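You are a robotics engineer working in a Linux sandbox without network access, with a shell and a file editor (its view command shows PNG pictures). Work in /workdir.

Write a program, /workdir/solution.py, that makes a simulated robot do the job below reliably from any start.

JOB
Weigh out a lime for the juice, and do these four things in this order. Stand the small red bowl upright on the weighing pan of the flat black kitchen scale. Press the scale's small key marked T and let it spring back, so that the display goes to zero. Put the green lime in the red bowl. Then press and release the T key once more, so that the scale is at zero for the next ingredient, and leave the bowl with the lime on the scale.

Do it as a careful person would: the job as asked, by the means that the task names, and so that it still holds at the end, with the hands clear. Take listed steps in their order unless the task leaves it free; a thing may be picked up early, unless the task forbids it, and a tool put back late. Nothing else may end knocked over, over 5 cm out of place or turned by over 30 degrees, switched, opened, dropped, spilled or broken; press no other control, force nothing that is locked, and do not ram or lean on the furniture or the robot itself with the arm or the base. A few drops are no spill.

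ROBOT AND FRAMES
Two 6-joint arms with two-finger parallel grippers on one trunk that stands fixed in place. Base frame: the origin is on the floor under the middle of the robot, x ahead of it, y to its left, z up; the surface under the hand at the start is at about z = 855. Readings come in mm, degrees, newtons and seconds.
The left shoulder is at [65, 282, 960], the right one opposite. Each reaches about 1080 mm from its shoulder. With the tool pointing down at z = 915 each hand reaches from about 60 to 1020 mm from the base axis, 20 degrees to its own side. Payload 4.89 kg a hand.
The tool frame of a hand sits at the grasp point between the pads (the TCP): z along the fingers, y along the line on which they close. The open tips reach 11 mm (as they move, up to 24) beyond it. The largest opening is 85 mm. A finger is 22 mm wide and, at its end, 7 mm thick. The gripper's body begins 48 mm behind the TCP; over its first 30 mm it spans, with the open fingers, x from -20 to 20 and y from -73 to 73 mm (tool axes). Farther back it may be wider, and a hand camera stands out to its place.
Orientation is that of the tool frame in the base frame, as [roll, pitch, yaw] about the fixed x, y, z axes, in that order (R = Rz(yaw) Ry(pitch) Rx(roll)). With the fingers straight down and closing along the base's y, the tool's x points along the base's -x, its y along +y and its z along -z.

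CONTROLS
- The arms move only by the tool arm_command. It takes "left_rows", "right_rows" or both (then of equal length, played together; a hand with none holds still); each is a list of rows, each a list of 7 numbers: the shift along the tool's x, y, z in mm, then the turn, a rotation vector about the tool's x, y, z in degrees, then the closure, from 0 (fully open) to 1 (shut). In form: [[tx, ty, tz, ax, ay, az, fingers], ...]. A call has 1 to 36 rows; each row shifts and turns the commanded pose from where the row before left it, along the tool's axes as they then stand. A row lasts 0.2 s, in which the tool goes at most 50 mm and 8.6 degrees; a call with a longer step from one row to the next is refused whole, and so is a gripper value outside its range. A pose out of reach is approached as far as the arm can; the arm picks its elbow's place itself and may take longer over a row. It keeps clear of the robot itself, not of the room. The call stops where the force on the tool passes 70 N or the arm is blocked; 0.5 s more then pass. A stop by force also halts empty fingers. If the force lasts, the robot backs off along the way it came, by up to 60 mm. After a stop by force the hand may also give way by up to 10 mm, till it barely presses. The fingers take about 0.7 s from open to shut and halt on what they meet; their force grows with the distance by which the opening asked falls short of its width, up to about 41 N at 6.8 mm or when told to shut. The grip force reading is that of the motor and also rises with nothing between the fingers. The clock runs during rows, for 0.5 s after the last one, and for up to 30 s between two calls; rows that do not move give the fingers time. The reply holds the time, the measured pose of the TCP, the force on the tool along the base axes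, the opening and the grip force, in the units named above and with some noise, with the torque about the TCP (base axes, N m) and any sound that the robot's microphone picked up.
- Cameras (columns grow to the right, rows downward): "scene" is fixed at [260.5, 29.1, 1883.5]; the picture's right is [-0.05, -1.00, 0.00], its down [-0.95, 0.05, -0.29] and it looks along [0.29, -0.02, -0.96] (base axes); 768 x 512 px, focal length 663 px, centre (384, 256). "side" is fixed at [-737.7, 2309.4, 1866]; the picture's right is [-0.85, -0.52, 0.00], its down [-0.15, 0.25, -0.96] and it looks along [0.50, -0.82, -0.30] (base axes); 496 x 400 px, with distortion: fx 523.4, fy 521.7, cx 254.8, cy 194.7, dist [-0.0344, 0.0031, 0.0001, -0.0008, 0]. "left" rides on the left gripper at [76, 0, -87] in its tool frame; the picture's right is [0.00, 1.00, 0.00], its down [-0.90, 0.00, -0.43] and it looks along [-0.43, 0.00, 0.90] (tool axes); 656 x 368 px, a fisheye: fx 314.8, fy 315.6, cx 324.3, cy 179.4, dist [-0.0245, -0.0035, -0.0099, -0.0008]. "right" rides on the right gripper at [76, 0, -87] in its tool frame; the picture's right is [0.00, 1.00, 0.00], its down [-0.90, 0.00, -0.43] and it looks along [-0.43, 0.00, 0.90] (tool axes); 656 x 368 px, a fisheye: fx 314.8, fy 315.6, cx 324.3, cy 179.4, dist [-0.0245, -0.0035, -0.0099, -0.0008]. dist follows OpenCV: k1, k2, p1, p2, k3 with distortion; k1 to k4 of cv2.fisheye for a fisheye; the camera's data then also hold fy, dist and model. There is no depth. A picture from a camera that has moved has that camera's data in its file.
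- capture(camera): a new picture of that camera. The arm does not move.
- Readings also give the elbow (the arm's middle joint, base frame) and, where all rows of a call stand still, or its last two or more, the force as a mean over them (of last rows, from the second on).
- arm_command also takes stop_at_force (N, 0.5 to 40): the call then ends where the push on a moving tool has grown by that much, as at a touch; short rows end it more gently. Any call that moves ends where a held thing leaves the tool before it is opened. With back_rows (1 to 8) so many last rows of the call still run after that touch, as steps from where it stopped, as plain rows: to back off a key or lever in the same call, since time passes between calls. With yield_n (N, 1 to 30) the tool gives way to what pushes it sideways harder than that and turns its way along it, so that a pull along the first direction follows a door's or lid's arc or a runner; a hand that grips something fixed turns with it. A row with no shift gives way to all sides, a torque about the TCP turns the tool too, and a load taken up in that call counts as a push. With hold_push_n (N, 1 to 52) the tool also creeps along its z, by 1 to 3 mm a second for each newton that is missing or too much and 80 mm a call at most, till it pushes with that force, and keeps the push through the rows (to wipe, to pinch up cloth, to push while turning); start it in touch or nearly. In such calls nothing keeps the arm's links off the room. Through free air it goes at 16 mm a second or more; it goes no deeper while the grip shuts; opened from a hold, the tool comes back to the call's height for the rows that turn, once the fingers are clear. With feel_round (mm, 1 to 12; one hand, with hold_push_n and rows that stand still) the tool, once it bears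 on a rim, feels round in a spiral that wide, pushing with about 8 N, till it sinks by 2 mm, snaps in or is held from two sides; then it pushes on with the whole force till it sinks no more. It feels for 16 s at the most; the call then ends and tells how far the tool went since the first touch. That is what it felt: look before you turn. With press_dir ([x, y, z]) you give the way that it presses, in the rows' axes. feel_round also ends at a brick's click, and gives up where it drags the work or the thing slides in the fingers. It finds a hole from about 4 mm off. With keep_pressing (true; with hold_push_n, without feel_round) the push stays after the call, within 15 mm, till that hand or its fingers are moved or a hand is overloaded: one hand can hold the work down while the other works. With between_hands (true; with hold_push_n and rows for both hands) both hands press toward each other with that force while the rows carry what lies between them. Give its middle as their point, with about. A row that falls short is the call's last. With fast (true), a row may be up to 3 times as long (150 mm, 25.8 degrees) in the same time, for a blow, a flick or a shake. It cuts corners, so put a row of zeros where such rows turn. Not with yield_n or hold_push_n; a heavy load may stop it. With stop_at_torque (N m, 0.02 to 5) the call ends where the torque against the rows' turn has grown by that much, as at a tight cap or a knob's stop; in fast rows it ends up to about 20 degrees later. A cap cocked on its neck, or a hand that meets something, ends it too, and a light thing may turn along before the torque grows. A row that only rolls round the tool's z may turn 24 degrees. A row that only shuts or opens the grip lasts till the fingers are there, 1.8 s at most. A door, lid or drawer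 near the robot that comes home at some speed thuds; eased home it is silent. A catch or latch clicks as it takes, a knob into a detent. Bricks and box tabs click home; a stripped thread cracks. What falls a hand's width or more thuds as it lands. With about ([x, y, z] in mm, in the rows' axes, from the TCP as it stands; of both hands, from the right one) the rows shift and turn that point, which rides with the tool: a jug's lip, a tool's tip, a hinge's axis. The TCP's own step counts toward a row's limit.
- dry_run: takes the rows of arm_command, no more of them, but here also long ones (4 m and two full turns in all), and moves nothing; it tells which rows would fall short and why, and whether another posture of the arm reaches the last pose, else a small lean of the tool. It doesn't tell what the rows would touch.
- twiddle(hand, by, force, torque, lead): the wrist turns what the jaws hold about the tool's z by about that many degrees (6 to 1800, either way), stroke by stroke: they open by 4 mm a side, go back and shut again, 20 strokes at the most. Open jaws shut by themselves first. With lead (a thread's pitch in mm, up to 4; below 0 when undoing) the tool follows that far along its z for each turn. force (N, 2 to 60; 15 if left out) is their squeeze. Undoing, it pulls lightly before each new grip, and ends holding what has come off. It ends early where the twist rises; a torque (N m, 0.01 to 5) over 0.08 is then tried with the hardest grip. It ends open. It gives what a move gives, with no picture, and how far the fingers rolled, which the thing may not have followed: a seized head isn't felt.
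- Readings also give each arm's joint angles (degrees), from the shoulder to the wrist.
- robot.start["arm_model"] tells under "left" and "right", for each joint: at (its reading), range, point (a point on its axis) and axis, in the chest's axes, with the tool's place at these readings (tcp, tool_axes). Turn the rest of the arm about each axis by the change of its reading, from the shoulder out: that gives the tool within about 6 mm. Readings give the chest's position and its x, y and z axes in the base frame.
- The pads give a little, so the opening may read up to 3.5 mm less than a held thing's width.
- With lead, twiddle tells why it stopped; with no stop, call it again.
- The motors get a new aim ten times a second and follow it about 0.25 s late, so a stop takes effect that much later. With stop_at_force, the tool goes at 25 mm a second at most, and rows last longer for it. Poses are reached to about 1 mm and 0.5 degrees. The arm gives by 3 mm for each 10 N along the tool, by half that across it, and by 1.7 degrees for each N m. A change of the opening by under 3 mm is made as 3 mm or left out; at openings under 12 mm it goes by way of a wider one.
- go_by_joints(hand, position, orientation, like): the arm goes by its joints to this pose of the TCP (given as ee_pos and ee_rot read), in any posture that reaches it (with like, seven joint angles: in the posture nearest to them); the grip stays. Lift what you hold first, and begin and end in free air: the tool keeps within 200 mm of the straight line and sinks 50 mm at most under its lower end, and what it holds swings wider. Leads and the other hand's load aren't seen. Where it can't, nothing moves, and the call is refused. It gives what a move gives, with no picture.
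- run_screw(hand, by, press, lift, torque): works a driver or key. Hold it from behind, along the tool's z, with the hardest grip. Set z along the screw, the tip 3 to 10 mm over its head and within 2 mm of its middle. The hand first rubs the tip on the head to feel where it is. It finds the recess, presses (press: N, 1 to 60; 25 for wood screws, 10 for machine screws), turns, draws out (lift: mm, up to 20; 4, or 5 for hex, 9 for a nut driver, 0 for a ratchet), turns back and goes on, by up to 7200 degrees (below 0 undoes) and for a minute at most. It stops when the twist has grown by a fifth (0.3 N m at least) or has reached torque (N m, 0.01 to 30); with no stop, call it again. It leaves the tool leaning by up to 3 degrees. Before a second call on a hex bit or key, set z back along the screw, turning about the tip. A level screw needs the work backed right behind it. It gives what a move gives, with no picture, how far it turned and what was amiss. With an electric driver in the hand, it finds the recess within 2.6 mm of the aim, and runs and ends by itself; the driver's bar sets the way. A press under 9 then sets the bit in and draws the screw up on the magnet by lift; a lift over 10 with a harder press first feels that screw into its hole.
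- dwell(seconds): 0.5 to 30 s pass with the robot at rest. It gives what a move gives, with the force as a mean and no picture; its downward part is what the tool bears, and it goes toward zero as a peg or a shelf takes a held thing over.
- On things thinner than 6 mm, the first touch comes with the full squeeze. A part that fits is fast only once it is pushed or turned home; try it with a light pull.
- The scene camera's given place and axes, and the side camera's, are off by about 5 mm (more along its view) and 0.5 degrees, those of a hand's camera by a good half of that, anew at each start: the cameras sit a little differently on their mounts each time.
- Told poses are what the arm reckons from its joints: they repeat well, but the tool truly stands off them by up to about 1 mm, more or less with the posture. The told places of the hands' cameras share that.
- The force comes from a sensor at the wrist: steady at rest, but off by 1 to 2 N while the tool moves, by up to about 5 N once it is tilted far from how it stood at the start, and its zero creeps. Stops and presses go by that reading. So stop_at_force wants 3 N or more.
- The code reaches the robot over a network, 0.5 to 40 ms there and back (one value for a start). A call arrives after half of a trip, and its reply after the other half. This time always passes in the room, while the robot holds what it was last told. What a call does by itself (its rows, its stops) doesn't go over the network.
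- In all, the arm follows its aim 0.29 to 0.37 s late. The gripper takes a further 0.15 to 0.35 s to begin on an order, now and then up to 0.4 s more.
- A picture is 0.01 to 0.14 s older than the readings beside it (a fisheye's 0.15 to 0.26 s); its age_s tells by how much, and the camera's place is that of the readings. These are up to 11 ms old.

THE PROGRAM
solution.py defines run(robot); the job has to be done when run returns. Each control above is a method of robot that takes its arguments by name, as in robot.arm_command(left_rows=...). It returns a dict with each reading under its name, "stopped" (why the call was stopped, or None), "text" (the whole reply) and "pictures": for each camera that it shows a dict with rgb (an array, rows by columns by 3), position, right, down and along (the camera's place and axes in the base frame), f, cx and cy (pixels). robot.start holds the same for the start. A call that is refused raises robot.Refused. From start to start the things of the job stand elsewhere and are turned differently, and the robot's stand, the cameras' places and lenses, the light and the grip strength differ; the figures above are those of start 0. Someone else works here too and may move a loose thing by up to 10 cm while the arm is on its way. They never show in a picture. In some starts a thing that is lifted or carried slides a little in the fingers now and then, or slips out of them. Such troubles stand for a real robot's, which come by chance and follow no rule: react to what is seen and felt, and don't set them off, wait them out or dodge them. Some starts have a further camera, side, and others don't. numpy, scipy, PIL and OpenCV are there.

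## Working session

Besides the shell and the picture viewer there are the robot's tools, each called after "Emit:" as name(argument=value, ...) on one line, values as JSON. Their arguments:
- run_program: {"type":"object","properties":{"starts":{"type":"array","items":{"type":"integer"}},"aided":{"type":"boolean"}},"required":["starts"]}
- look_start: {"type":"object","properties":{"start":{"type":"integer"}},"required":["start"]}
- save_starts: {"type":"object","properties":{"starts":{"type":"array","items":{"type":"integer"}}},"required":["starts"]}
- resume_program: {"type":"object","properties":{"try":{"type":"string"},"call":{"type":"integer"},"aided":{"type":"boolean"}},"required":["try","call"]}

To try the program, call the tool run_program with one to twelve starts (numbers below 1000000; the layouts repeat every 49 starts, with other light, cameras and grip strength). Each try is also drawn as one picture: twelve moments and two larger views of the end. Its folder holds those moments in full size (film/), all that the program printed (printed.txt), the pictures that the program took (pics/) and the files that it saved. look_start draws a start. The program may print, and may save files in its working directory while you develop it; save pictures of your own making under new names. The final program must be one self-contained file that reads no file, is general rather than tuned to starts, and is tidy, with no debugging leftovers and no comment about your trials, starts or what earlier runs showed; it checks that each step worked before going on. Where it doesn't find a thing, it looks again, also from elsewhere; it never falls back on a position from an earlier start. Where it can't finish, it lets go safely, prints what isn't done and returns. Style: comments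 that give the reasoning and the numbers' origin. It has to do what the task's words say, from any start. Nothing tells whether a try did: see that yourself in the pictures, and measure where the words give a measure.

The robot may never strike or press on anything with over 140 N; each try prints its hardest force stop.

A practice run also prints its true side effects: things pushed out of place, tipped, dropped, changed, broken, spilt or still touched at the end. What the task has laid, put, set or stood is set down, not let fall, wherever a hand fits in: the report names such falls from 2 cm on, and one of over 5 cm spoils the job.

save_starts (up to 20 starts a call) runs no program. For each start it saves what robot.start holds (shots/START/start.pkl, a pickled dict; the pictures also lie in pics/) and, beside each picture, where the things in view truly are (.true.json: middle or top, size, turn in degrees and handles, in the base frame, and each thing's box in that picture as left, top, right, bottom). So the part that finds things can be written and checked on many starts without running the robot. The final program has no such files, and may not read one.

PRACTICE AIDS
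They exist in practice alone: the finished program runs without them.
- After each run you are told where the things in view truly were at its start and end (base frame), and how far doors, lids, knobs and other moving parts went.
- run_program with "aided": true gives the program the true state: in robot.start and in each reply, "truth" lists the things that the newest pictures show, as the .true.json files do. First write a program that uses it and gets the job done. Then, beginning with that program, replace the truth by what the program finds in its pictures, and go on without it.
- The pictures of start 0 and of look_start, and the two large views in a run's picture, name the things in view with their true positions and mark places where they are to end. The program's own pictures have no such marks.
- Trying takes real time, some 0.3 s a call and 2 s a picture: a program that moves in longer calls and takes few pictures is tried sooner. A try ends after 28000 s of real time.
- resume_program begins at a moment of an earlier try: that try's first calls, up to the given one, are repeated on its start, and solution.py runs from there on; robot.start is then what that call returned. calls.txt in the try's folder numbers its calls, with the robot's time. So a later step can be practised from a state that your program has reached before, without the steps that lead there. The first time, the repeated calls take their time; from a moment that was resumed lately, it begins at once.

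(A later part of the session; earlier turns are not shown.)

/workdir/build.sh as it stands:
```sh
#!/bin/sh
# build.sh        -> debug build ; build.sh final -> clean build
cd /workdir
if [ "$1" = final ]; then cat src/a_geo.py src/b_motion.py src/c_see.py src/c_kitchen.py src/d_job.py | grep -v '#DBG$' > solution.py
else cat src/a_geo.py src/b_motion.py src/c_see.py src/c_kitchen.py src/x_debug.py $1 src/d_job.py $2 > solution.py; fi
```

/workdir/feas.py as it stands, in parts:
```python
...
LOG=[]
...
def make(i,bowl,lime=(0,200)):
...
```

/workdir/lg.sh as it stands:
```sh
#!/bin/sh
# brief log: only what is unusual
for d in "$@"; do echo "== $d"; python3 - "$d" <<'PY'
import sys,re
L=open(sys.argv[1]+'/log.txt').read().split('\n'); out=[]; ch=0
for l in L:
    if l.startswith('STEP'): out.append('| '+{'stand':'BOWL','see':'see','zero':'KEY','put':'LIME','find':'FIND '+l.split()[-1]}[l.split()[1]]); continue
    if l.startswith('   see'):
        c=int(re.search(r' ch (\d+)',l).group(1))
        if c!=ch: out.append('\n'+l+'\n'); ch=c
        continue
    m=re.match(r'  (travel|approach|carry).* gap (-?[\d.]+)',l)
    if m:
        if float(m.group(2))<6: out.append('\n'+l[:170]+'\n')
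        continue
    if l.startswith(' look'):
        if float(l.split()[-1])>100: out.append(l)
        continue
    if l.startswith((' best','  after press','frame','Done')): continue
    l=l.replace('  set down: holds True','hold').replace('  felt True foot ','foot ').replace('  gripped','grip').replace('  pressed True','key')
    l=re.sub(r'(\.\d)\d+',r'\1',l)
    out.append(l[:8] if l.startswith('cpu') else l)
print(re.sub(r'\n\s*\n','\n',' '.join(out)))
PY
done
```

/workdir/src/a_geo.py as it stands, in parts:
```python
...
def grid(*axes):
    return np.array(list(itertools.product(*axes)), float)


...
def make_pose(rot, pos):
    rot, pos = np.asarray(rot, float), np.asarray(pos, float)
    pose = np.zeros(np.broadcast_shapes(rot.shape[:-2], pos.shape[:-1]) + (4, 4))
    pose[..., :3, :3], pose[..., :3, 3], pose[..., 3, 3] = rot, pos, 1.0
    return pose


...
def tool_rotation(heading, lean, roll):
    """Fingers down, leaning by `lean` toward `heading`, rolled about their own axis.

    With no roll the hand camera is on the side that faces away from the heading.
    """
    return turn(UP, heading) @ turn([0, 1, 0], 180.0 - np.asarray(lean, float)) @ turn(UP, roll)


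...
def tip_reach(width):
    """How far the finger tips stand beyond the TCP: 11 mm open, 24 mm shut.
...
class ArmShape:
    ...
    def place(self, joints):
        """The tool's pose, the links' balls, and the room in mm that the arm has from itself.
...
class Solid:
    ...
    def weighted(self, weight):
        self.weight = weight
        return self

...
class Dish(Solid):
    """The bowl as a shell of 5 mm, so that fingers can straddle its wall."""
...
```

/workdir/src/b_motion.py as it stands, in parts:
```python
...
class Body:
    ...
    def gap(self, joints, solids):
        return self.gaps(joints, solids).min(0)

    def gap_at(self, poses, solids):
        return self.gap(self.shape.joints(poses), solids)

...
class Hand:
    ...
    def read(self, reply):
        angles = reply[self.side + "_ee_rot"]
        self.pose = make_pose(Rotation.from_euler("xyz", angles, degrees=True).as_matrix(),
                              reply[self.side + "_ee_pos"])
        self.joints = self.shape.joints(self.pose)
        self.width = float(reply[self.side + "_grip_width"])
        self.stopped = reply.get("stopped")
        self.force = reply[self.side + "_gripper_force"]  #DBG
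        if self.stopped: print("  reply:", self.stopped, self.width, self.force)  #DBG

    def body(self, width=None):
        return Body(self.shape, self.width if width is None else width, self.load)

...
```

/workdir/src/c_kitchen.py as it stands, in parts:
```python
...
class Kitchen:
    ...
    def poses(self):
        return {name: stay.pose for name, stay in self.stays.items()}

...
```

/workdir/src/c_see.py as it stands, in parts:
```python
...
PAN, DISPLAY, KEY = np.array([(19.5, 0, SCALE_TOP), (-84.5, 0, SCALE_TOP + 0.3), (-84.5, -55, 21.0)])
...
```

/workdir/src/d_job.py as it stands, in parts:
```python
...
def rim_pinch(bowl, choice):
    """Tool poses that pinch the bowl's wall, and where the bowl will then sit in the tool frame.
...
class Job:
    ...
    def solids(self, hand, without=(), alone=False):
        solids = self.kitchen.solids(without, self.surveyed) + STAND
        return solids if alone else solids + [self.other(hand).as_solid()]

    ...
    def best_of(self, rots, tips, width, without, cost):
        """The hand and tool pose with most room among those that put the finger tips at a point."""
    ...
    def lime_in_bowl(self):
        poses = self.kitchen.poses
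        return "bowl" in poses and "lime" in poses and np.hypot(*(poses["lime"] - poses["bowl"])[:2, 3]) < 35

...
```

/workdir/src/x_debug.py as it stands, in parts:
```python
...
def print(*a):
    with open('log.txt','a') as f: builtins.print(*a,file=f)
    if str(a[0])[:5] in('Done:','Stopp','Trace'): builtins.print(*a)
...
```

```bash
cd /workdir && ./lg.sh runs/022_*
```

```text
== runs/022_start2004
| BOWL  pinch left [218.  62.  11.   1.  10.] gap 19.2  chosen L15 grip bowl 3.3 32.8 hold 3.3   reply: stopped in row 12 (left hand): the force on the tool changed by as much as was asked; the commanded pose now lies on the row's line, as far along as the tool got 3.3 32.4 foot 18.4 | see | KEY   reply: stopped in row 15 (right hand): the force on the tool changed by as much as was asked; the commanded pose now lies on the row's line, as far along as the tool got 0.0 27.9 key -2.5 | see | LIME grip lime 36.9 21.5 hold 36.9   reply: stopped in row 11 (right hand): the force on the tool changed by as much as was asked; the commanded pose now lies on the row's line, as far along as the tool got 36.9 21.4 foot 23.0 
   see 19 r bl69,446 BO2,0 br194,564 ho77,720 ju103,903 LI-2,-1 SC-18,0 Z None ch 1 c 2
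 | see | KEY   reply: stopped in row 16 (right hand): the force on the tool changed by as much as was asked; the commanded pose now lies on the row's line, as far along as the tool got 0.0 27.7 key -2.3 | see cpu 26 { 
== runs/022_start2951
| BOWL  pinch left [198.  40.  -0.   1.   9.] gap 15.5  chosen L15 grip bowl 5.2 23.0   reply: stopped in row 19 (left hand): the held thing left the tool; the commanded pose is now the measured one 0.0 19.9   STOPPED left None [ 53.1 597.8  67.5] Post#12 21 at 0/1 ball hand[  94.    7. -102.] K[ 38. 543. 194.]   set down: holds False 0.0 
   see 10 l bl66,443 BO120,605 BR193,562 HO74,718 ju103,902 li29,219 sc-22,-2 Z None ch 1 c 2
 | BOWL  pinch left [194.  62.   6.  -1.  10.] gap 19.3  chosen L15 grip bowl 5.2 22.0 hold 5.2   reply: stopped in row 13 (left hand): the force on the tool changed by as much as was asked; the commanded pose now lies on the row's line, as far along as the tool got 4.7 22.2 foot 18.0 | see | KEY   reply: stopped in row 15 (right hand): the force on the tool changed by as much as was asked; the commanded pose now lies on the row's line, as far along as the tool got 0.0 15.2 key -0.8 | see | LIME grip lime 36.9 12.6 hold 36.9   reply: stopped in row 11 (right hand): the force on the tool changed by as much as was asked; the commanded pose now lies on the row's line, as far along as the tool got 36.9 12.6 foot 23.5 
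   see 24 r bl66,443 BO-2,-1 br192,562 ho74,719 ju103,901 LI-9,17 SC-22,-2 Z False ch 2 c 2
 | see | KEY   reply: stopped in row 15 (right hand): the force on the tool changed by as much as was asked; the commanded pose now lies on the row's line, as far along as the tool got 0.0 15.4 key -1.5 | see cpu 56 { 
== runs/022_start2953
| BOWL  pinch left [254.  62.  47.   1.   7.] gap 11.8  chosen L11 grip bowl 4.4 32.2 hold 4.4   reply: stopped in row 13 (left hand): the force on the tool changed by as much as was asked; the commanded pose now lies on the row's line, as far along as the tool got 4.4 32.7 foot 17.8 | see | KEY   reply: stopped in row 15 (right hand): the force on the tool changed by as much as was asked; the commanded pose now lies on the row's line, as far along as the tool got 0.0 25.3 key -2.3 | see | LIME grip lime 36.8 20.1 hold 36.8   reply: stopped in row 11 (right hand): the force on the tool changed by as much as was asked; the commanded pose now lies on the row's line, as far along as the tool got 36.8 20.1 foot 23.5 
   see 19 r bl67,445 BO-1,1 br193,565 ho73,720 ju99,904 LI-11,17 SC-18,0 Z False ch 1 c 1
 | see | KEY   reply: stopped in row 15 (right hand): the force on the tool changed by as much as was asked; the commanded pose now lies on the row's line, as far along as the tool got 0.0 26.0 key -2.0 | see cpu 25 { 
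== runs/022_start2961
| BOWL  pinch left [212.  35.   9.   1.   6.] gap 15.4  chosen L15 grip bowl 6.0 31.5 hold 5.1   reply: stopped in row 11 (left hand): the force on the tool changed by as much as was asked; the commanded pose now lies on the row's line, as far along as the tool got 5.1 30.4 foot 20.1 | see | KEY   reply: stopped in row 16 (right hand): the force on the tool changed by as much as was asked; the commanded pose now lies on the row's line, as far along as the tool got 0.0 23.4 key -3.2 | see | LIME grip lime 36.3 21.2 hold 36.3   reply: stopped in row 11 (right hand): the force on the tool changed by as much as was asked; the commanded pose now lies on the row's line, as far along as the tool got 36.3 21.4 foot 23.7 
   see 19 r bl69,444 BO3,-2 br195,562 ho76,717 ju104,902 LI-15,2 SC-17,-1 Z None ch 1 c 2
 | see | KEY   reply: stopped in row 17 (right hand): the force on the tool changed by as much as was asked; the commanded pose now lies on the row's line, as far along as the tool got 0.0 22.5 key -2.7 | see cpu 52 { 
== runs/022_start2963
| BOWL  pinch left [217.  39.  15.   1.   7.] gap 15.1  chosen L15 grip bowl 6.4 22.3 hold 6.0   reply: stopped in row 9 (left hand): the force on the tool changed by as much as was asked; the commanded pose now lies on the row's line, as far along as the tool got 6.0 22.0 foot 20.3 | see | KEY   reply: stopped in row 14 (right hand): the force on the tool changed by as much as was asked; the commanded pose now lies on the row's line, as far along as the tool got 0.0 13.2 key -1.1 | see | LIME grip lime 36.8 12.4 hold 36.8   reply: stopped in row 11 (right hand): the force on the tool changed by as much as was asked; the commanded pose now lies on the row's line, as far along as the tool got 36.8 13.0 foot 23.2 
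   see 19 r bl69,447 BO3,-2 br193,567 ho74,722 ju101,905 LI-4,16 SC-16,2 Z False ch 1 c 1
 | see | KEY   reply: stopped in row 14 (right hand): the force on the tool changed by as much as was asked; the commanded pose now lies on the row's line, as far along as the tool got 0.0 12.9 key -1.7 | see cpu 24 { 
== runs/022_start2964

  travel left gap 3.0 len 1474 Box#1 -98 at 0/370 ball hand[ -6.  68. -40.] K[-51. 360. 332.]
  travel left gap -5.4 len 3156 Box#1 -5 at 592/791 ball arm32 K[-177.  535.  709.]
  travel right gap -32.4 len 653 Balls#4 -32 at 164/165 ball arm32 K[-506.  531.  520.]
  travel left gap 5.9 len 697 Box#1 6 at 0/176 ball arm7 K[-208.  657.  486.]
 | BOWL  pinch left [295.  62.  35.   1.   5.] gap 15.0 
  carry bowl left end 28.0 gap -82.2 worst 74 Post#12 -82 at 88/368 ball hand[  6.  56. -65.] K[ 73. 443. 162.]
  chosen l15  pinch left [261.  40.   4.   1.   8.] gap 13.1 
  carry bowl left end 28.0 gap -40.1 worst 720 Post#12 -40 at 155/460 ball hand[ -6.  56. -65.] K[116. 435. 365.]
  pinch left [302.  62.  40.  -1.   5.] gap 12.1  chosen L12 grip bowl 6.7 41.6 hold 6.7   reply: stopped in row 14 (left hand): the force on the tool changed by as much as was asked; the commanded pose now lies on the row's line, as far along as the tool got 6.7 41.9 foot 16.5 | see | KEY   reply: stopped in row 15 (left hand): the force on the tool changed by as much as was asked; the commanded pose now lies on the row's line, as far along as the tool got 0.0 32.9 key -1.1 | see | LIME grip lime 36.5 23.6 hold 36.5   reply: stopped in row 9 (left hand): the force on the tool changed by as much as was asked; the commanded pose now lies on the row's line, as far along as the tool got 36.5 24.2 foot 25.2 
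   see 19 l bl73,442 BO1,-2 br197,561 ho82,717 ju109,898 LI20,1 SC-16,-3 Z None ch 1 c 2
 | see | KEY   reply: stopped in row 15 (left hand): the force on the tool changed by as much as was asked; the commanded pose now lies on the row's line, as far along as the tool got 0.0 33.0 key -1.5 | see cpu 75 { 
== runs/022_start2967
| BOWL  pinch left [193.  43. -11.   1.   8.] gap 14.9  chosen L15 grip bowl 4.8 31.1 hold 4.5   reply: stopped in row 12 (left hand): the force on the tool changed by as much as was asked; the commanded pose now lies on the row's line, as far along as the tool got 4.5 30.5 foot 17.5 | see | KEY   reply: stopped in row 17 (left hand): the force on the tool changed by as much as was asked; the commanded pose now lies on the row's line, as far along as the tool got 0.0 24.0 key -2.3 | see | LIME grip lime 36.4 20.5 hold 36.1   reply: stopped in row 15 (right hand): the force on the tool changed by as much as was asked; the commanded pose now lies on the row's line, as far along as the tool got 36.1 20.3 foot 19.4 
   see 19 r bl67,444 BO0,-1 br192,563 ho72,718 ju101,904 LI-11,15 SC-20,-2 Z None ch 1 c 2
 | see | KEY   reply: stopped in row 15 (right hand): the force on the tool changed by as much as was asked; the commanded pose now lies on the row's line, as far along as the tool got 0.0 23.8 key -1.6 | see cpu 51 { 
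== runs/022_start2976
| BOWL  pinch left [249.  61.  43.   1.   5.] gap 11.9 
  carry bowl left end 28.0 gap 3.0 worst 35 Box#9 2 at 0/349 ball hand[-43. -75.  31.] K[226. 726.  36.]
  chosen L5  pinch left [206.  31.  -1.   1.   7.] gap 13.2  chosen L9 grip bowl 5.5 41.5 hold 2.9   reply: stopped in row 6 (left hand): the held thing left the tool; the commanded pose is now the measured one 0.0 31.6 foot 22.3 
   see 11 l bl68,445 BO22,-9 br195,565 ho76,720 ju103,903 li5,187 SC-18,0 Z False ch 1 c 2
 | BOWL  pinch right [184.  62.   0.   1.   7.] gap 20.9  chosen R16 grip bowl 4.3 40.1   reply: stopped in row 4 (right hand): the held thing left the tool; the commanded pose is now the measured one 0.0 35.8   STOPPED right None [-38.   -6.5  79.1] Box#5 38 at 0/1 ball hand[ 87.  -7. -87.] K[-69. -96. 158.]   set down: holds False 0.0 
   see 18 r bl69,445 BO24,-10 br195,565 ho76,720 ju103,903 LI6,187 SC-18,0 Z False ch 2 c 2
 | BOWL  pinch right [184.  62.   0.   1.   7.] gap 20.9  chosen R16 grip bowl 2.9 38.5 hold 2.9   reply: stopped in row 13 (right hand): the force on the tool changed by as much as was asked; the commanded pose now lies on the row's line, as far along as the tool got 2.9 38.6 foot 17.5 | see | KEY   reply: stopped in row 15 (right hand): the force on the tool changed by as much as was asked; the commanded pose now lies on the row's line, as far along as the tool got 0.0 34.2 key -2.2 | see | LIME grip lime 36.4 18.9 hold 36.4   reply: stopped in row 11 (right hand): the force on the tool changed by as much as was asked; the commanded pose now lies on the row's line, as far along as the tool got 36.4 19.5 foot 23.1 
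   see 32 r bl69,445 BO1,0 br195,565 ho76,720 ju103,903 LI-15,11 SC-17,0 Z None ch 3 c 2
 | see | KEY   reply: stopped in row 16 (right hand): the force on the tool changed by as much as was asked; the commanded pose now lies on the row's line, as far along as the tool got 0.0 33.9 key -2.6 | see cpu 49 { 
== runs/022_start2978
| BOWL  pinch left [252.  62.  48.   1.   9.] gap 9.9  chosen L10 grip bowl 7.6 25.7 
  carry bowl left end 28.0 gap 3.0 worst 32 Box#1 3 at 0/358 ball hand[  9. -53.  66.] K[289. 685.  35.]
 hold 7.1   reply: stopped in row 12 (left hand): the force on the tool changed by as much as was asked; the commanded pose now lies on the row's line, as far along as the tool got 7.1 25.4 foot 18.7 | see | KEY   reply: stopped in row 16 (right hand): the force on the tool changed by as much as was asked; the commanded pose now lies on the row's line, as far along as the tool got 0.0 15.9 key -2.5 | see | LIME grip lime 36.8 14.5 hold 36.8   reply: stopped in row 11 (right hand): the force on the tool changed by as much as was asked; the commanded pose now lies on the row's line, as far along as the tool got 36.8 14.7 foot 23.0 
   see 19 r bl70,443 BO3,-3 br197,564 ho76,718 ju99,902 LI-8,14 SC-15,-3 Z False ch 1 c 1
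 | see | KEY   reply: stopped in row 16 (right hand): the force on the tool changed by as much as was asked; the commanded pose now lies on the row's line, as far along as the tool got 0.0 15.8 key -1.8 | see cpu 26 { 
== runs/022_start2979

  travel right gap 3.0 len 1277 Box#1 -54 at 0/321 ball hand[ -6. -68. -40.] K[-95. 152. 262.]
  travel left gap -18.4 len 292 Balls#4 -18 at 74/75 ball arm32 K[-406.  149.  460.]
 | BOWL  pinch left [165.  32.  15.  -1.   5.] gap 8.1  chosen l8  pinch right [184.  62.  56.   1.   6.] gap -15.4  pinch left [179.  41.  39.   1.   5.] gap 5.5 
  carry bowl left end 25.7 gap 5.5 worst 7 Post#17 6 at 0/261 ball hand[-49. -13. -84.] K[ 56. 676.  75.]
  pinch right [140.  31.  20.  -1.   5.] gap -14.7  pinch left [143.  31.  -9.  -1.   5.] gap 5.3 
  carry bowl left end 37.5 gap 5.3 worst 15 Post#17 5 at 0/173 ball hand[ 87.   7. -87.] K[ 29. 700. 101.]
  pinch right [241.  31.   9.   1.  11.] gap -20.5  pinch left [140.  31.  -3.   1.   5.] gap 2.3  pinch right [189.  38. -42.  -1.   6.] gap -19.7 grip bowl 2.7 15.9 
  carry bowl left end 37.5 gap 5.7 worst 14 room 6 at 0/175 joints [ 39.  86.  11. 157.  95. -77.]
 hold 2.7   reply: stopped in row 11 (left hand): the force on the tool changed by as much as was asked; the commanded pose now lies on the row's line, as far along as the tool got 2.7 15.3 foot 0.9 | BOWL  pinch left [154.  62.   0.   1.  11.] gap 20.4  chosen l20  pinch right [186.  62.   0.   1.  11.] gap 20.4  chosen R19 grip bowl 6.1 19.6 hold 6.1   reply: stopped in row 12 (right hand): the force on the tool changed by as much as was asked; the commanded pose now lies on the row's line, as far along as the tool got 6.1 19.8 foot 17.4 | see | KEY   reply: stopped in row 15 (right hand): the force on the tool changed by as much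 as was asked; the commanded pose now lies on the row's line, as far along as the tool got 0.0 11.3 key -2.7 | see | LIME grip lime 36.7 10.4 hold 36.7   reply: stopped in row 11 (right hand): the force on the tool changed by as much as was asked; the commanded pose now lies on the row's line, as far along as the tool got 36.7 11.1 foot 23.5 | see | KEY   reply: stopped in row 15 (right hand): the force on the tool changed by as much as was asked; the commanded pose now lies on the row's line, as far along as the tool got 0.0 10.9 key -2.1 | see cpu 49 { 
== runs/022_start2982
| BOWL  pinch left [248.  62.  40.   1.   7.] gap 15.0  chosen L15 grip bowl 3.6 29.9 hold 3.6   reply: stopped in row 14 (left hand): the force on the tool changed by as much as was asked; the commanded pose now lies on the row's line, as far along as the tool got 3.6 29.8 foot 16.8 | see | KEY   reply: stopped in row 15 (right hand): the force on the tool changed by as much as was asked; the commanded pose now lies on the row's line, as far along as the tool got 0.0 25.1 key -2.3 | see | LIME grip lime 36.4 19.6 hold 36.4   reply: stopped in row 11 (right hand): the force on the tool changed by as much as was asked; the commanded pose now lies on the row's line, as far along as the tool got 36.4 19.2 foot 23.5 
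   see 18 r bl64,447 BO-4,4 br190,566 ho72,722 ju100,905 LI-2,22 SC-23,1 Z False ch 1 c 2
 | see | KEY   reply: stopped in row 15 (right hand): the force on the tool changed by as much as was asked; the commanded pose now lies on the row's line, as far along as the tool got 0.0 24.6 key -2.0 | see cpu 30 { 
== runs/022_start2987
| BOWL  pinch left [196.  43.   0.   1.   9.] gap 15.7  chosen L16 grip bowl 5.5 32.1 hold 4.8   reply: stopped in row 12 (left hand): the force on the tool changed by as much as was asked; the commanded pose now lies on the row's line, as far along as the tool got 4.8 30.7 foot 18.8 | see | KEY   reply: stopped in row 15 (right hand): the force on the tool changed by as much as was asked; the commanded pose now lies on the row's line, as far along as the tool got 0.0 23.8 key -2.3 | see | LIME grip lime 36.4 15.3 hold 36.4   reply: stopped in row 10 (right hand): the force on the tool changed by as much as was asked; the commanded pose now lies on the row's line, as far along as the tool got 36.4 16.1 foot 24.1 
   see 19 r bl66,444 BO1,0 br192,564 ho72,719 ju97,902 LI-7,17 SC-19,-1 Z False ch 1 c 2
 | see | KEY   reply: stopped in row 15 (right hand): the force on the tool changed by as much as was asked; the commanded pose now lies on the row's line, as far along as the tool got 0.0 23.6 key -1.6 | see cpu 29 { 
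```

```bash
cd /workdir && sed -i 's/^        if self.stopped: print("  reply:", self.stopped, self.width, self.force)  #DBG/        if self.stopped and "as much as was asked" not in self.stopped: print("  reply:", self.stopped[:75], self.width)  #DBG/' src/b_motion.py && ./build.sh && grep -n "see .* ch" runs/019_start1013/log.txt | sed -n 5,12p | cut -c1-120 && cat > f3.py <<'E'
from feas import *
def wide(job,hand,smax,slmax,dmin=5):
    bowl=job.kitchen.poses['bowl']; body=hand.body(24); solids=job.solids(hand,alone=True)
    def rate(choice):
        joints=hand.shape.joints(S.rim_pinch(bowl,choice)[0]); gap=np.full(len(choice),-999.); r=hand.shape.place(joints)[3]>0
        if r.any(): gap[r]=body.gap(joints[r],solids)
        return gap
    ch=S.grid(range(0,360,8),np.linspace(33,smax,5),np.linspace(-slmax,slmax,17),(-1,1),(6,)); sc=rate(ch); out=[]; rng=np.random.default_rng(0)
    for _ in range(4):
        best=ch[np.argmax(sc)]; sc[(ch[:,3]==best[3])&(np.abs((ch[:,0]-best[0]+180)%360-180)<30)]=-9999
        for sp in(1,1,.5,.5,.25):
            near=np.clip(np.vstack([best,best+sp*rng.normal(size=(150,5))*(4,4,4,0,2)]),(-999,31,-slmax,-1,dmin),(999,smax,slmax,1,11)); r=rate(near); best=near[np.argmax(r)]
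        out.append((round(r.max(),1),list(best.round())))
    return max(out)
def poke(job,hand):
    bowl=job.kitchen.poses['bowl']; body=hand.body(0); solids=job.solids(hand,('bowl',),alone=True)+[S.Dish(bowl).weighted(6.)]
    def rate(c):
        rots=S.tool_rotation(job.facing+c[:,0],c[:,1],c[:,2]); tips=bowl[:3,3]+np.column_stack([c[:,3:5]@job.kitchen.frame[:2,:2].T,np.full(len(c),14.)])
        joints=hand.shape.joints(S.make_pose(rots,tips-S.tip_reach(0)*rots[:,:,2])); gap=np.full(len(c),-999.); r=hand.shape.place(joints)[3]>0
        if r.any(): gap[r]=body.gap(joints[r],solids)
        return gap
    ch=S.grid(range(-100,101,10),range(0,61,10),range(-180,180,20),(0,),(0,)); sc=rate(ch); rng=np.random.default_rng(0); out=[]
    for best in ch[np.argsort(-sc)[:3]]:
        for sp in(1,1,.5,.5,.25):
            near=np.vstack([best,best+sp*rng.normal(size=(150,5))*(4,4,8,5,5)]); near[:,3:]=np.clip(near[:,3:],-20,20); r=rate(near); best=near[np.argmax(r)]
        out.append((round(r.max(),1),list(best.round())))
    return max(out)
i=int(sys.argv[1])
for xy in eval(sys.argv[2]):
    job=make(i,xy); h=job.hands[0]
    print(xy,*[str(v).replace('np.float64','').replace('.0)',')') for v in (wide(job,h,62,56),wide(job,h,62,72),wide(job,h,80,72),poke(job,h))],sep='\n   ',flush=True)
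E
(python3 f3.py 13 '[(200,755),(235,760),(200,775),(230,785)]' > /tmp/a.txt &  python3 f3.py 21 '[(200,755),(235,760),(200,775),(230,785)]' > /tmp/b.txt; wait); tr -d '()' < /tmp/a.txt; tr -d '()' < /tmp/b.txt
```

```text
8:   see 2 l BL65,444 BO178,650 br192,564 HO74,720 LI22,303 SC-20,0 Z None ch 0 c 1
11:   see 3 r BL65,445 bo178,650 br192,564 ho74,720 LI22,303 SC-21,0 Z None ch 0 c 1
14:   see 4 l BL65,444 BO178,650 BR192,564 HO74,720 JU99,903 LI22,303 sc-20,0 Z None ch 0 c 1
18:   see 5 l BL66,444 BO179,649 BR193,564 HO74,720 JU100,903 LI23,303 sc-20,-1 Z None ch 0 c 1
23:   see 6 l bl66,444 bo179,649 br193,563 HO75,719 JU101,903 li23,302 sc-20,-1 Z None ch 0 c 1
25:   see 7 l bl66,444 BO178,649 br193,563 HO75,719 ju101,903 li23,302 sc-20,-1 Z None ch 0 c 1
27:   see 8 l bl66,444 BO208,729 BR193,563 ho75,719 ju102,903 li23,302 sc-20,-1 Z None ch 1 c 1
31:   see 9 l bl66,444 BO208,729 BR193,563 HO74,720 ju102,903 li23,302 sc-20,-1 Z None ch 1 c 1
200, 755
   0.5, [285, 62, 56, 1, 8]
   0.3, [283, 62, 52, 1, 5]
   1.3, [291, 76, 57, -1, 5]
   -11.9, [45, 43, 110, -2, -4]
235, 760
   -3.8, [274, 60, 52, 1, 5]
   -4, [271, 60, 48, 1, 5]
   -4.1, [270, 61, 47, 1, 5]
   -14.1, [37, 50, -89, -1, -0]
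200, 775
   -6.8, [288, 62, 54, 1, 5]
   -6.7, [290, 62, 58, 1, 5]
   -5.9, [296, 76, 58, -1, 5]
   -14.6, [48, 45, 102, -0, -8]
230, 785
   -9.6, [275, 55, 49, 1, 5]
   -9.4, [274, 55, 47, 1, 5]
   -10, [276, 53, 52, 1, 6]
   -17, [47, 50, -83, -7, 5]
200, 755
   6.9, [288, 62, 56, 1, 5]
   6.8, [288, 62, 56, 1, 5]
   8.2, [290, 68, 56, 1, 5]
   -8.2, [47, 47, -173, 3, 2]
235, 760
   0.7, [277, 61, 53, 1, 6]
   0.6, [275, 62, 50, 1, 5]
   0.8, [276, 62, 52, 1, 5]
   -13, [36, 49, 84, 3, -6]
200, 775
   -1.6, [291, 62, 55, 1, 5]
   -1.9, [290, 62, 53, 1, 5]
   -1.2, [297, 76, 57, -1, 5]
   -12.5, [50, 45, 98, 2, -5]
230, 785
   -5.7, [279, 57, 50, 1, 5]
   -5.8, [280, 57, 52, 1, 5]
   -5.7, [279, 57, 51, 1, 5]
   -16, [45, 50, 88, -1, 0]
```

```bash
cd /workdir && cat > f4.py <<'E'
"""offline: which lime spots can be gripped"""
from feas import *
i=int(sys.argv[1]); xs=range(-130,141,30); ys=range(20,411,30)
print('start',i); print('     '+''.join('%5d'%y for y in ys))
for x in xs:
    row=''
    for y in ys:
        if np.hypot(x-67,y-445)<103 or np.hypot(x,y)<72 or (x<-45 and 140<y<300) or (abs(x+18)<130 and 65<y<106): row+='    .'; continue
        job=make(i,(0,0),(x,y)); LOG.clear()
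        choice = S.grid(range(-90, 91, 30), eval(sys.argv[2]), range(-180, 180, 15))
        rots = S.tool_rotation(job.facing + choice[:, 0], choice[:, 1], choice[:, 2])
        dislike = 0.15 * choice[:, 1] + 40 * np.abs(rots[:, 2, 1]); past = 11.0 - S.tip_reach(39) + S.tip_reach(58)
        foot=job.kitchen.poses['lime'][:3,3]
        hand,pose=job.best_of(rots, foot + 21 * S.UP + past * rots[:, :, 2], 58, ("lime",), dislike)
        row+='%5s'%('X' if hand is None else hand.side[0]+'%.0f'%hand.body(58).gap_at(pose,job.solids(hand,('lime',),alone=True)))
    print('%4d '%x+row,flush=True)
E
(python3 f4.py 21 '(0,12,24,36)' > /tmp/a.txt &  python3 f4.py 39 '(0,12,24,36)' > /tmp/b.txt; wait); cat /tmp/a.txt /tmp/b.txt
```

```text
start 21
        20   50   80  110  140  170  200  230  260  290  320  350  380  410
-130   l12  l12    .  l32  l22    .    .    .    .    .  l32  l32  l32  l32
-100   r24  r24    .  l27  l11    .    .    .    .    .  l32  l32  l26  l24
 -70   r24  r24    .  l27  l24    .    .    .    .    .  l32  l23  l25  l23
 -40     .    .    .  l27  l30  l24  l17  l17  l15  r30  r29  l24  l15   l9
 -10     .    .    .  l27  l32  r32  r32  r32  r32  r32  l28  l23    .    .
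  20     .    .    .  l27  r32  r32  r32  r32  r32  r30  r25  r11    .    .
  50     .    .    .  r26  r32  r32  r32  r32  r32  r28  r25    .    .    .
  80   l12  l18    .  r26  r32  r32  r32  r32  r26  r28  r25    .    .    .
 110   l11  l11    .  r26  r32  r32  r32  r28  r28  r28  r25   r8    .    .
 140   l23  r25  r24  r28  r32  r28  r28  r28  r28  r25  r22   r3    .    .
start 39
        20   50   80  110  140  170  200  230  260  290  320  350  380  410
-130    l6   l8    .  r32  r22    .    .    .    .    .  l32  l32  l32  l32
-100   r24  r24    .  r27  r11    .    .    .    .    .  r32  l32  l26  l24
 -70   r24  r24    .  r27  r24    .    .    .    .    .  r32  l28  l25  l23
 -40     .    .    .  r27  r30  r24  r17  r17  r17  r32  r29  l25  r15   l9
 -10     .    .    .  r27  r30  r30  r30  r30  r31  r32  r28  r23    .    .
  20     .    .    .  r27  r32  r32  r32  r32  r32  r30  r25  r11    .    .
  50     .    .    .  r27  r32  r32  r32  r32  r32  r28  r25    .    .    .
  80   r21  r21    .  r32  r32  r32  r32  r32  r26  r28  r25    .    .    .
 110   r13  r15    .  r32  r32  r32  r32  r32  r25  r28  r25   r8    .    .
 140   r25  r24  r28  r32  r32  r32  r32  r32  r30  r28  r25  r12    .    .
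```

```bash
cd /workdir && cat > src/x_off.py <<'E'


_PAN=PAN.copy(); PAN[:2]+=(-12,38)
_next=Job.next_step
def _off_next(self):
    if self.lime_in_bowl(): PAN[:]=_PAN
    return _next(self)
Job.next_step=_off_next
E
./build.sh "" src/x_off.py
```

```text
(no output)
```

Emit:
run_program(starts=[2010,2011,2012], aided=true)

```text
start 2010: the program ran to its end; ended at 210 s after 118 calls; force stops 0; side effects: none; picture: runs/023_start2010/film.png
truly, at the start (base frame, mm): dip bowl middle [875.0, 370.0, 871.0], turned -90.0 degrees; kitchen scale pan top [698.0, -280.0, 873.0], turned -90.0 degrees; kitchen scale tare button middle [594.0, -335.0, 874.0], slid to -0.0 (shut 0.0, open 2.0); lime middle [708.0, -142.0, 876.0], turned -30.0 degrees; blender lid middle [765.0, 165.0, 1244.0], turned -70.0 degrees; blender jar middle [773.0, 143.0, 1126.0], turned -70.0 degrees; carrot piece middle [596.0, -100.0, 870.0], turned -90.0 degrees; blender dial middle [668.0, 148.0, 930.0], turned to 0.0 degrees (shut 0.0, open 90.0); carrot piece middle [596.0, -60.0, 870.0], turned -90.0 degrees; kitchen scale middle [680.0, -280.0, 864.0], turned -90.0 degrees; mug middle [750.0, 251.0, 1389.0], turned -125.0 degrees; carrot piece middle [596.0, -20.0, 870.0], turned -90.0 degrees; herb tea box middle [752.0, 71.0, 1381.0], turned -83.0 degrees; blender base middle [765.0, 165.0, 947.0], turned -80.0 degrees; wooden turner middle [771.0, 440.0, 1012.0], turned -90.0 degrees; tea cup middle [760.0, 264.0, 1469.0], turned -90.0 degrees
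truly, at the end (base frame, mm): dip bowl middle [699.0, -283.0, 889.0], turned -172.0 degrees; kitchen scale pan top [698.0, -280.0, 873.0], turned -90.0 degrees; kitchen scale tare button middle [594.0, -335.0, 874.0], slid to -0.0 (shut 0.0, open 2.0); lime middle [702.0, -266.0, 898.0], turned -142.0 degrees; kitchen scale middle [680.0, -280.0, 864.0], turned -90.0 degrees; carrot piece middle [596.0, -100.0, 870.0], turned -90.0 degrees; carrot piece middle [596.0, -60.0, 870.0], turned -90.0 degrees; carrot piece middle [596.0, -20.0, 870.0], turned -90.0 degrees; blender dial middle [668.0, 148.0, 930.0], turned to 0.0 degrees (shut 0.0, open 90.0); blender jar middle [773.0, 143.0, 1126.0], turned -70.0 degrees; blender lid middle [765.0, 165.0, 1244.0], turned -70.0 degrees; evaporated milk tin middle [745.0, -616.0, 905.0], turned -154.0 degrees; blender base middle [765.0, 165.0, 947.0], turned -80.0 degrees; jam cabinet door middle [682.0, -573.0, 1308.0], turned to 0.0 degrees (shut 0.0, open 92.0); skimmer middle [960.0, -100.0, 1136.0], turned -90.0 degrees; herb tea box middle [752.0, 71.0, 1381.0], turned -83.0 degrees
truly, parts that move: kitchen scale tare button slides from 0 (shut) to 2 (open) mm: -0 at the start, -0 to 1.6 on the way, -0 at the end; blender dial turns from 0 (shut) to 90 (open) degrees: 0 at the start, 0 to 0 on the way, 0 at the end; jam cabinet door turns from 0 (shut) to 92 (open) degrees: 0 at the start, 0 to 0 on the way, 0 at the end; juicer dial turns from 0 (shut) to 60 (open) degrees: 0 at the start, 0 to 0 on the way, 0 at the end; linen drawer slides from 0 (shut) to 300 (open) mm: 0 at the start, 0 to 0 on the way, 0 at the end
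Done: the bowl with the lime is on the scale, and the display reads 0 g.

start 2011: the program ran to its end; ended at 227 s after 125 calls; force stops 0; side effects: none; picture: runs/023_start2011/film.png
truly, at the start (base frame, mm): dip bowl middle [925.0, 420.0, 871.0], turned -90.0 degrees; kitchen scale pan top [748.0, -230.0, 873.0], turned -90.0 degrees; kitchen scale tare button middle [644.0, -285.0, 874.0], slid to -0.0 (shut 0.0, open 2.0); lime middle [776.0, -2.0, 876.0], turned 61.0 degrees; carrot piece middle [646.0, -50.0, 870.0], turned -90.0 degrees; carrot piece middle [646.0, -10.0, 870.0], turned -90.0 degrees; kitchen scale middle [730.0, -230.0, 864.0], turned -90.0 degrees; carrot piece middle [646.0, 30.0, 870.0], turned -90.0 degrees; chilli jar middle [796.0, -208.0, 1388.0], turned -97.0 degrees; cumin jar middle [800.0, -140.0, 1388.0], turned -142.0 degrees; anise tea box middle [794.0, -22.0, 1381.0], turned -92.0 degrees; wooden spoon middle [808.0, 507.0, 1016.0], turned -90.0 degrees
truly, at the end (base frame, mm): dip bowl middle [749.0, -230.0, 889.0], turned -138.0 degrees; kitchen scale pan top [748.0, -230.0, 873.0], turned -90.0 degrees; kitchen scale tare button middle [644.0, -285.0, 874.0], slid to -0.0 (shut 0.0, open 2.0); lime middle [738.0, -228.0, 897.0], turned 54.0 degrees; kitchen scale middle [730.0, -230.0, 864.0], turned -90.0 degrees; carrot piece middle [646.0, -50.0, 870.0], turned -90.0 degrees; carrot piece middle [646.0, -10.0, 870.0], turned -90.0 degrees; carrot piece middle [646.0, 30.0, 870.0], turned -90.0 degrees; chilli jar middle [796.0, -208.0, 1388.0], turned -97.0 degrees; cumin jar middle [800.0, -140.0, 1388.0], turned -142.0 degrees; evaporated milk tin middle [795.0, -566.0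, 905.0], turned -154.0 degrees; jam cabinet door middle [732.0, -522.0, 1308.0], turned to 0.0 degrees (shut 0.0, open 92.0); skimmer middle [1011.0, -50.0, 1136.0], turned -90.0 degrees; linen drawer middle [777.0, -213.0, 650.0], slid to 0.0 (shut 0.0, open 300.0); anise tea box middle [794.0, -22.0, 1381.0], turned -92.0 degrees
truly, parts that move: kitchen scale tare button slides from 0 (shut) to 2 (open) mm: -0 at the start, -0 to 1.6 on the way, -0 at the end; blender dial turns from 0 (shut) to 90 (open) degrees: 0 at the start, 0 to 0 on the way, 0 at the end; tea cabinet door turns from 0 (shut) to 92 (open) degrees: 0 at the start, 0 to 0 on the way, 0 at the end; jam cabinet door turns from 0 (shut) to 92 (open) degrees: 0 at the start, 0 to 0 on the way, 0 at the end; spice cabinet door turns from 0 (shut) to 92 (open) degrees: 0 at the start, 0 to 0 on the way, 0 at the end; juicer dial turns from 0 (shut) to 60 (open) degrees: 0 at the start, 0 to 0 on the way, 0 at the end; linen drawer slides from 0 (shut) to 300 (open) mm: 0 at the start, 0 to 0 on the way, 0 at the end; tin cabinet door turns from 0 (shut) to 92 (open) degrees: 0 at the start, 0 to 0 on the way, 0 at the end
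Done: the bowl with the lime is on the scale, and the display reads 0 g.

start 2012: the program ran to its end; ended at 72 s after 36 calls; force stops 0; side effects: none; picture: runs/023_start2012/film.png
truly, at the start (base frame, mm): dip bowl middle [840.0, 406.0, 871.0], turned -97.0 degrees; kitchen scale pan top [648.0, -280.0, 873.0], turned -90.0 degrees; kitchen scale tare button middle [544.0, -335.0, 874.0], slid to -0.0 (shut 0.0, open 2.0); lime middle [656.0, 22.0, 876.0], turned -38.0 degrees; blender jar middle [723.0, 143.0, 1126.0], turned -70.0 degrees; blender lid middle [715.0, 165.0, 1244.0], turned -70.0 degrees; blender dial middle [617.0, 148.0, 930.0], turned to 0.0 degrees (shut 0.0, open 90.0); blender base middle [715.0, 165.0, 947.0], turned -80.0 degrees; mug middle [700.0, 251.0, 1389.0], turned -125.0 degrees; carrot piece middle [546.0, -100.0, 870.0], turned -90.0 degrees; herb tea box middle [702.0, 71.0, 1381.0], turned -83.0 degrees; carrot piece middle [546.0, -60.0, 870.0], turned -90.0 degrees; anise tea box middle [694.0, -72.0, 1381.0], turned -92.0 degrees; carrot piece middle [546.0, -20.0, 870.0], turned -90.0 degrees; wooden turner middle [720.0, 440.0, 1012.0], turned -90.0 degrees; wooden spoon middle [731.0, 422.0, 1000.0], turned -85.0 degrees
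truly, at the end (base frame, mm): dip bowl middle [850.0, 494.0, 871.0], turned -95.0 degrees; kitchen scale pan top [648.0, -280.0, 873.0], turned -90.0 degrees; kitchen scale tare button middle [544.0, -335.0, 874.0], slid to -0.0 (shut 0.0, open 2.0); lime middle [656.0, 22.0, 876.0], turned -38.0 degrees; wooden spoon middle [731.0, 422.0, 1000.0], turned -85.0 degrees; wooden turner middle [720.0, 440.0, 1012.0], turned -90.0 degrees; wooden spoon middle [708.0, 457.0, 1016.0], turned -89.0 degrees; utensil holder middle [722.0, 440.0, 940.0], turned -90.0 degrees; blender jar middle [723.0, 143.0, 1126.0], turned -70.0 degrees; blender base middle [715.0, 165.0, 947.0], turned -80.0 degrees; juicer dial middle [702.0, 521.0, 925.0], turned to 0.0 degrees (shut 0.0, open 60.0); egg turner middle [911.0, 290.0, 1135.0], turned -90.0 degrees; pastry brush middle [840.0, 285.0, 915.0], turned -90.0 degrees; serving fork middle [910.0, 354.0, 1160.0], turned -90.0 degrees; blender lid middle [715.0, 165.0, 1244.0], turned -70.0 degrees; slotted turner middle [911.0, 418.0, 1130.0], turned -90.0 degrees
truly, parts that move: kitchen scale tare button slides from 0 (shut) to 2 (open) mm: -0 at the start, -0 to -0 on the way, -0 at the end; blender dial turns from 0 (shut) to 90 (open) degrees: 0 at the start, 0 to 0 on the way, 0 at the end; jam cabinet door turns from 0 (shut) to 92 (open) degrees: 0 at the start, 0 to 0 on the way, 0 at the end; juicer dial turns from 0 (shut) to 60 (open) degrees: 0 at the start, 0 to 0 on the way, 0 at the end
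Stopped: there is no room to grip the bowl. Not done: stand the bowl on the pan; zero the scale; put the lime in the bowl; zero the scale again.
```

```bash
cd /workdir
./lg.sh runs/023_start2012; tail -32 runs/023_start2012/log.txt | cut -c1-150; ls runs/023_start2012/film runs/023_start2012/pics; tail -8 runs/023_start2012/calls.txt | cut -c1-150
```

```text
== runs/023_start2012
| BOWL  pinch left [260.  62.  39.  -1.   8.] gap 17.7  chosen L18 
   see 8 l bl68,447 br193,567 ho75,722 ju100,905 li8,305 sc-18,2 Z None ch 1 c 1
 | FIND bowl | BOWL  pinch left [284.  62.  45.   1.   6.] gap -5.1  pinch left [253.  39.  17.   1.   8.] gap -10.4  pinch left [292.  62.  54.  -1.   5.] gap -12.1  pinch left [217.  31.  -8.  -1.   9.] gap -19.9 Stopped: there is no room to grip the bowl. Not done: stand the bowl on the pan; zero the scale; put the lime in the bowl; zero the scale again. cpu 17 { 
   see 3 r BL67,446 bo192,689 br192,566 ho75,722 ju99,904 LI8,304 SC-19,2 Z None ch 0 c 1
 look left cost 8
  travel left gap 52.2 len 745 
   see 4 l BL68,447 BO192,689 BR192,567 HO74,722 JU98,905 LI8,305 sc-18,2 Z None ch 0 c 1
STEP stand the bowl on the pan
 look left cost 38
  travel left gap 16.0 len 465 
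   see 5 l bl68,447 BO193,689 BR193,567 HO75,722 ju100,905 li8,305 sc-18,2 Z None ch 0 c 1
 pinch left [260.  62.  39.  -1.   8.] gap 17.7
  carry bowl left end 28.0 gap 16.9 worst 36 
 chosen L18
  travel right gap 16.0 len 547 
  approach 220 gap 17.7 
   see 6 l bl68,447 BO193,689 br193,567 HO75,722 ju100,905 li8,305 sc-18,2 Z None ch 0 c 1
  approach 120 gap 17.7 
   see 7 l bl68,447 BO193,689 br193,567 HO75,722 ju100,905 li8,305 sc-18,2 Z None ch 0 c 1
  approach 45 gap 17.7 
   see 8 l bl68,447 br193,567 ho75,722 ju100,905 li8,305 sc-18,2 Z None ch 1 c 1
STEP find the bowl
 look left cost 25
  travel left gap 24.0 len 751 
   see 9 l bl68,447 BO203,777 BR193,567 HO75,722 JU100,905 li8,305 sc-18,2 Z None ch 1 c 1
STEP stand the bowl on the pan
 look left cost 82
  travel left gap 28.6 len 249 
   see 10 l bl68,447 BO203,776 BR193,567 HO75,722 ju101,905 li8,305 sc-18,2 Z None ch 1 c 1
 pinch left [284.  62.  45.   1.   6.] gap -5.1
 pinch left [253.  39.  17.   1.   8.] gap -10.4
 pinch left [292.  62.  54.  -1.   5.] gap -12.1
 pinch left [217.  31.  -8.  -1.   9.] gap -19.9
Stopped: there is no room to grip the bowl. Not done: stand the bowl on the pan; zero the scale; put the lime in the bowl; zero the scale again.
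cpu 17 {'stand the bowl on the pan': 2, 'find the bowl': 1}
runs/023_start2012/film:
00_0s.png
01_5s.png
02_14s.png
03_21s.png
04_26s.png
05_31s.png
06_42s.png
07_50s.png
08_55s.png
09_67s.png
10_72s.png
11_72s.png

runs/023_start2012/pics:
000_left.json
000_left.png
000_right.json
000_right.png
000_scene.json
000_scene.png
000_side.json
000_side.png
003_left.json
003_left.png
007_right.json
007_right.png
012_left.json
012_left.png
016_right.json
016_right.png
020_left.json
020_left.png
024_left.json
024_left.png
031_left.json
031_left.png
035_left.json
035_left.png
038_left.json
038_left.png
042_left.json
042_left.png
046_left.json
046_left.png
29 59.2 s dwell
30 59.2 s capture
31 66.5 s arm_command
32 67.5 s dwell
33 67.6 s capture
34 71.1 s arm_command
35 72.1 s dwell
36 72.1 s capture
```

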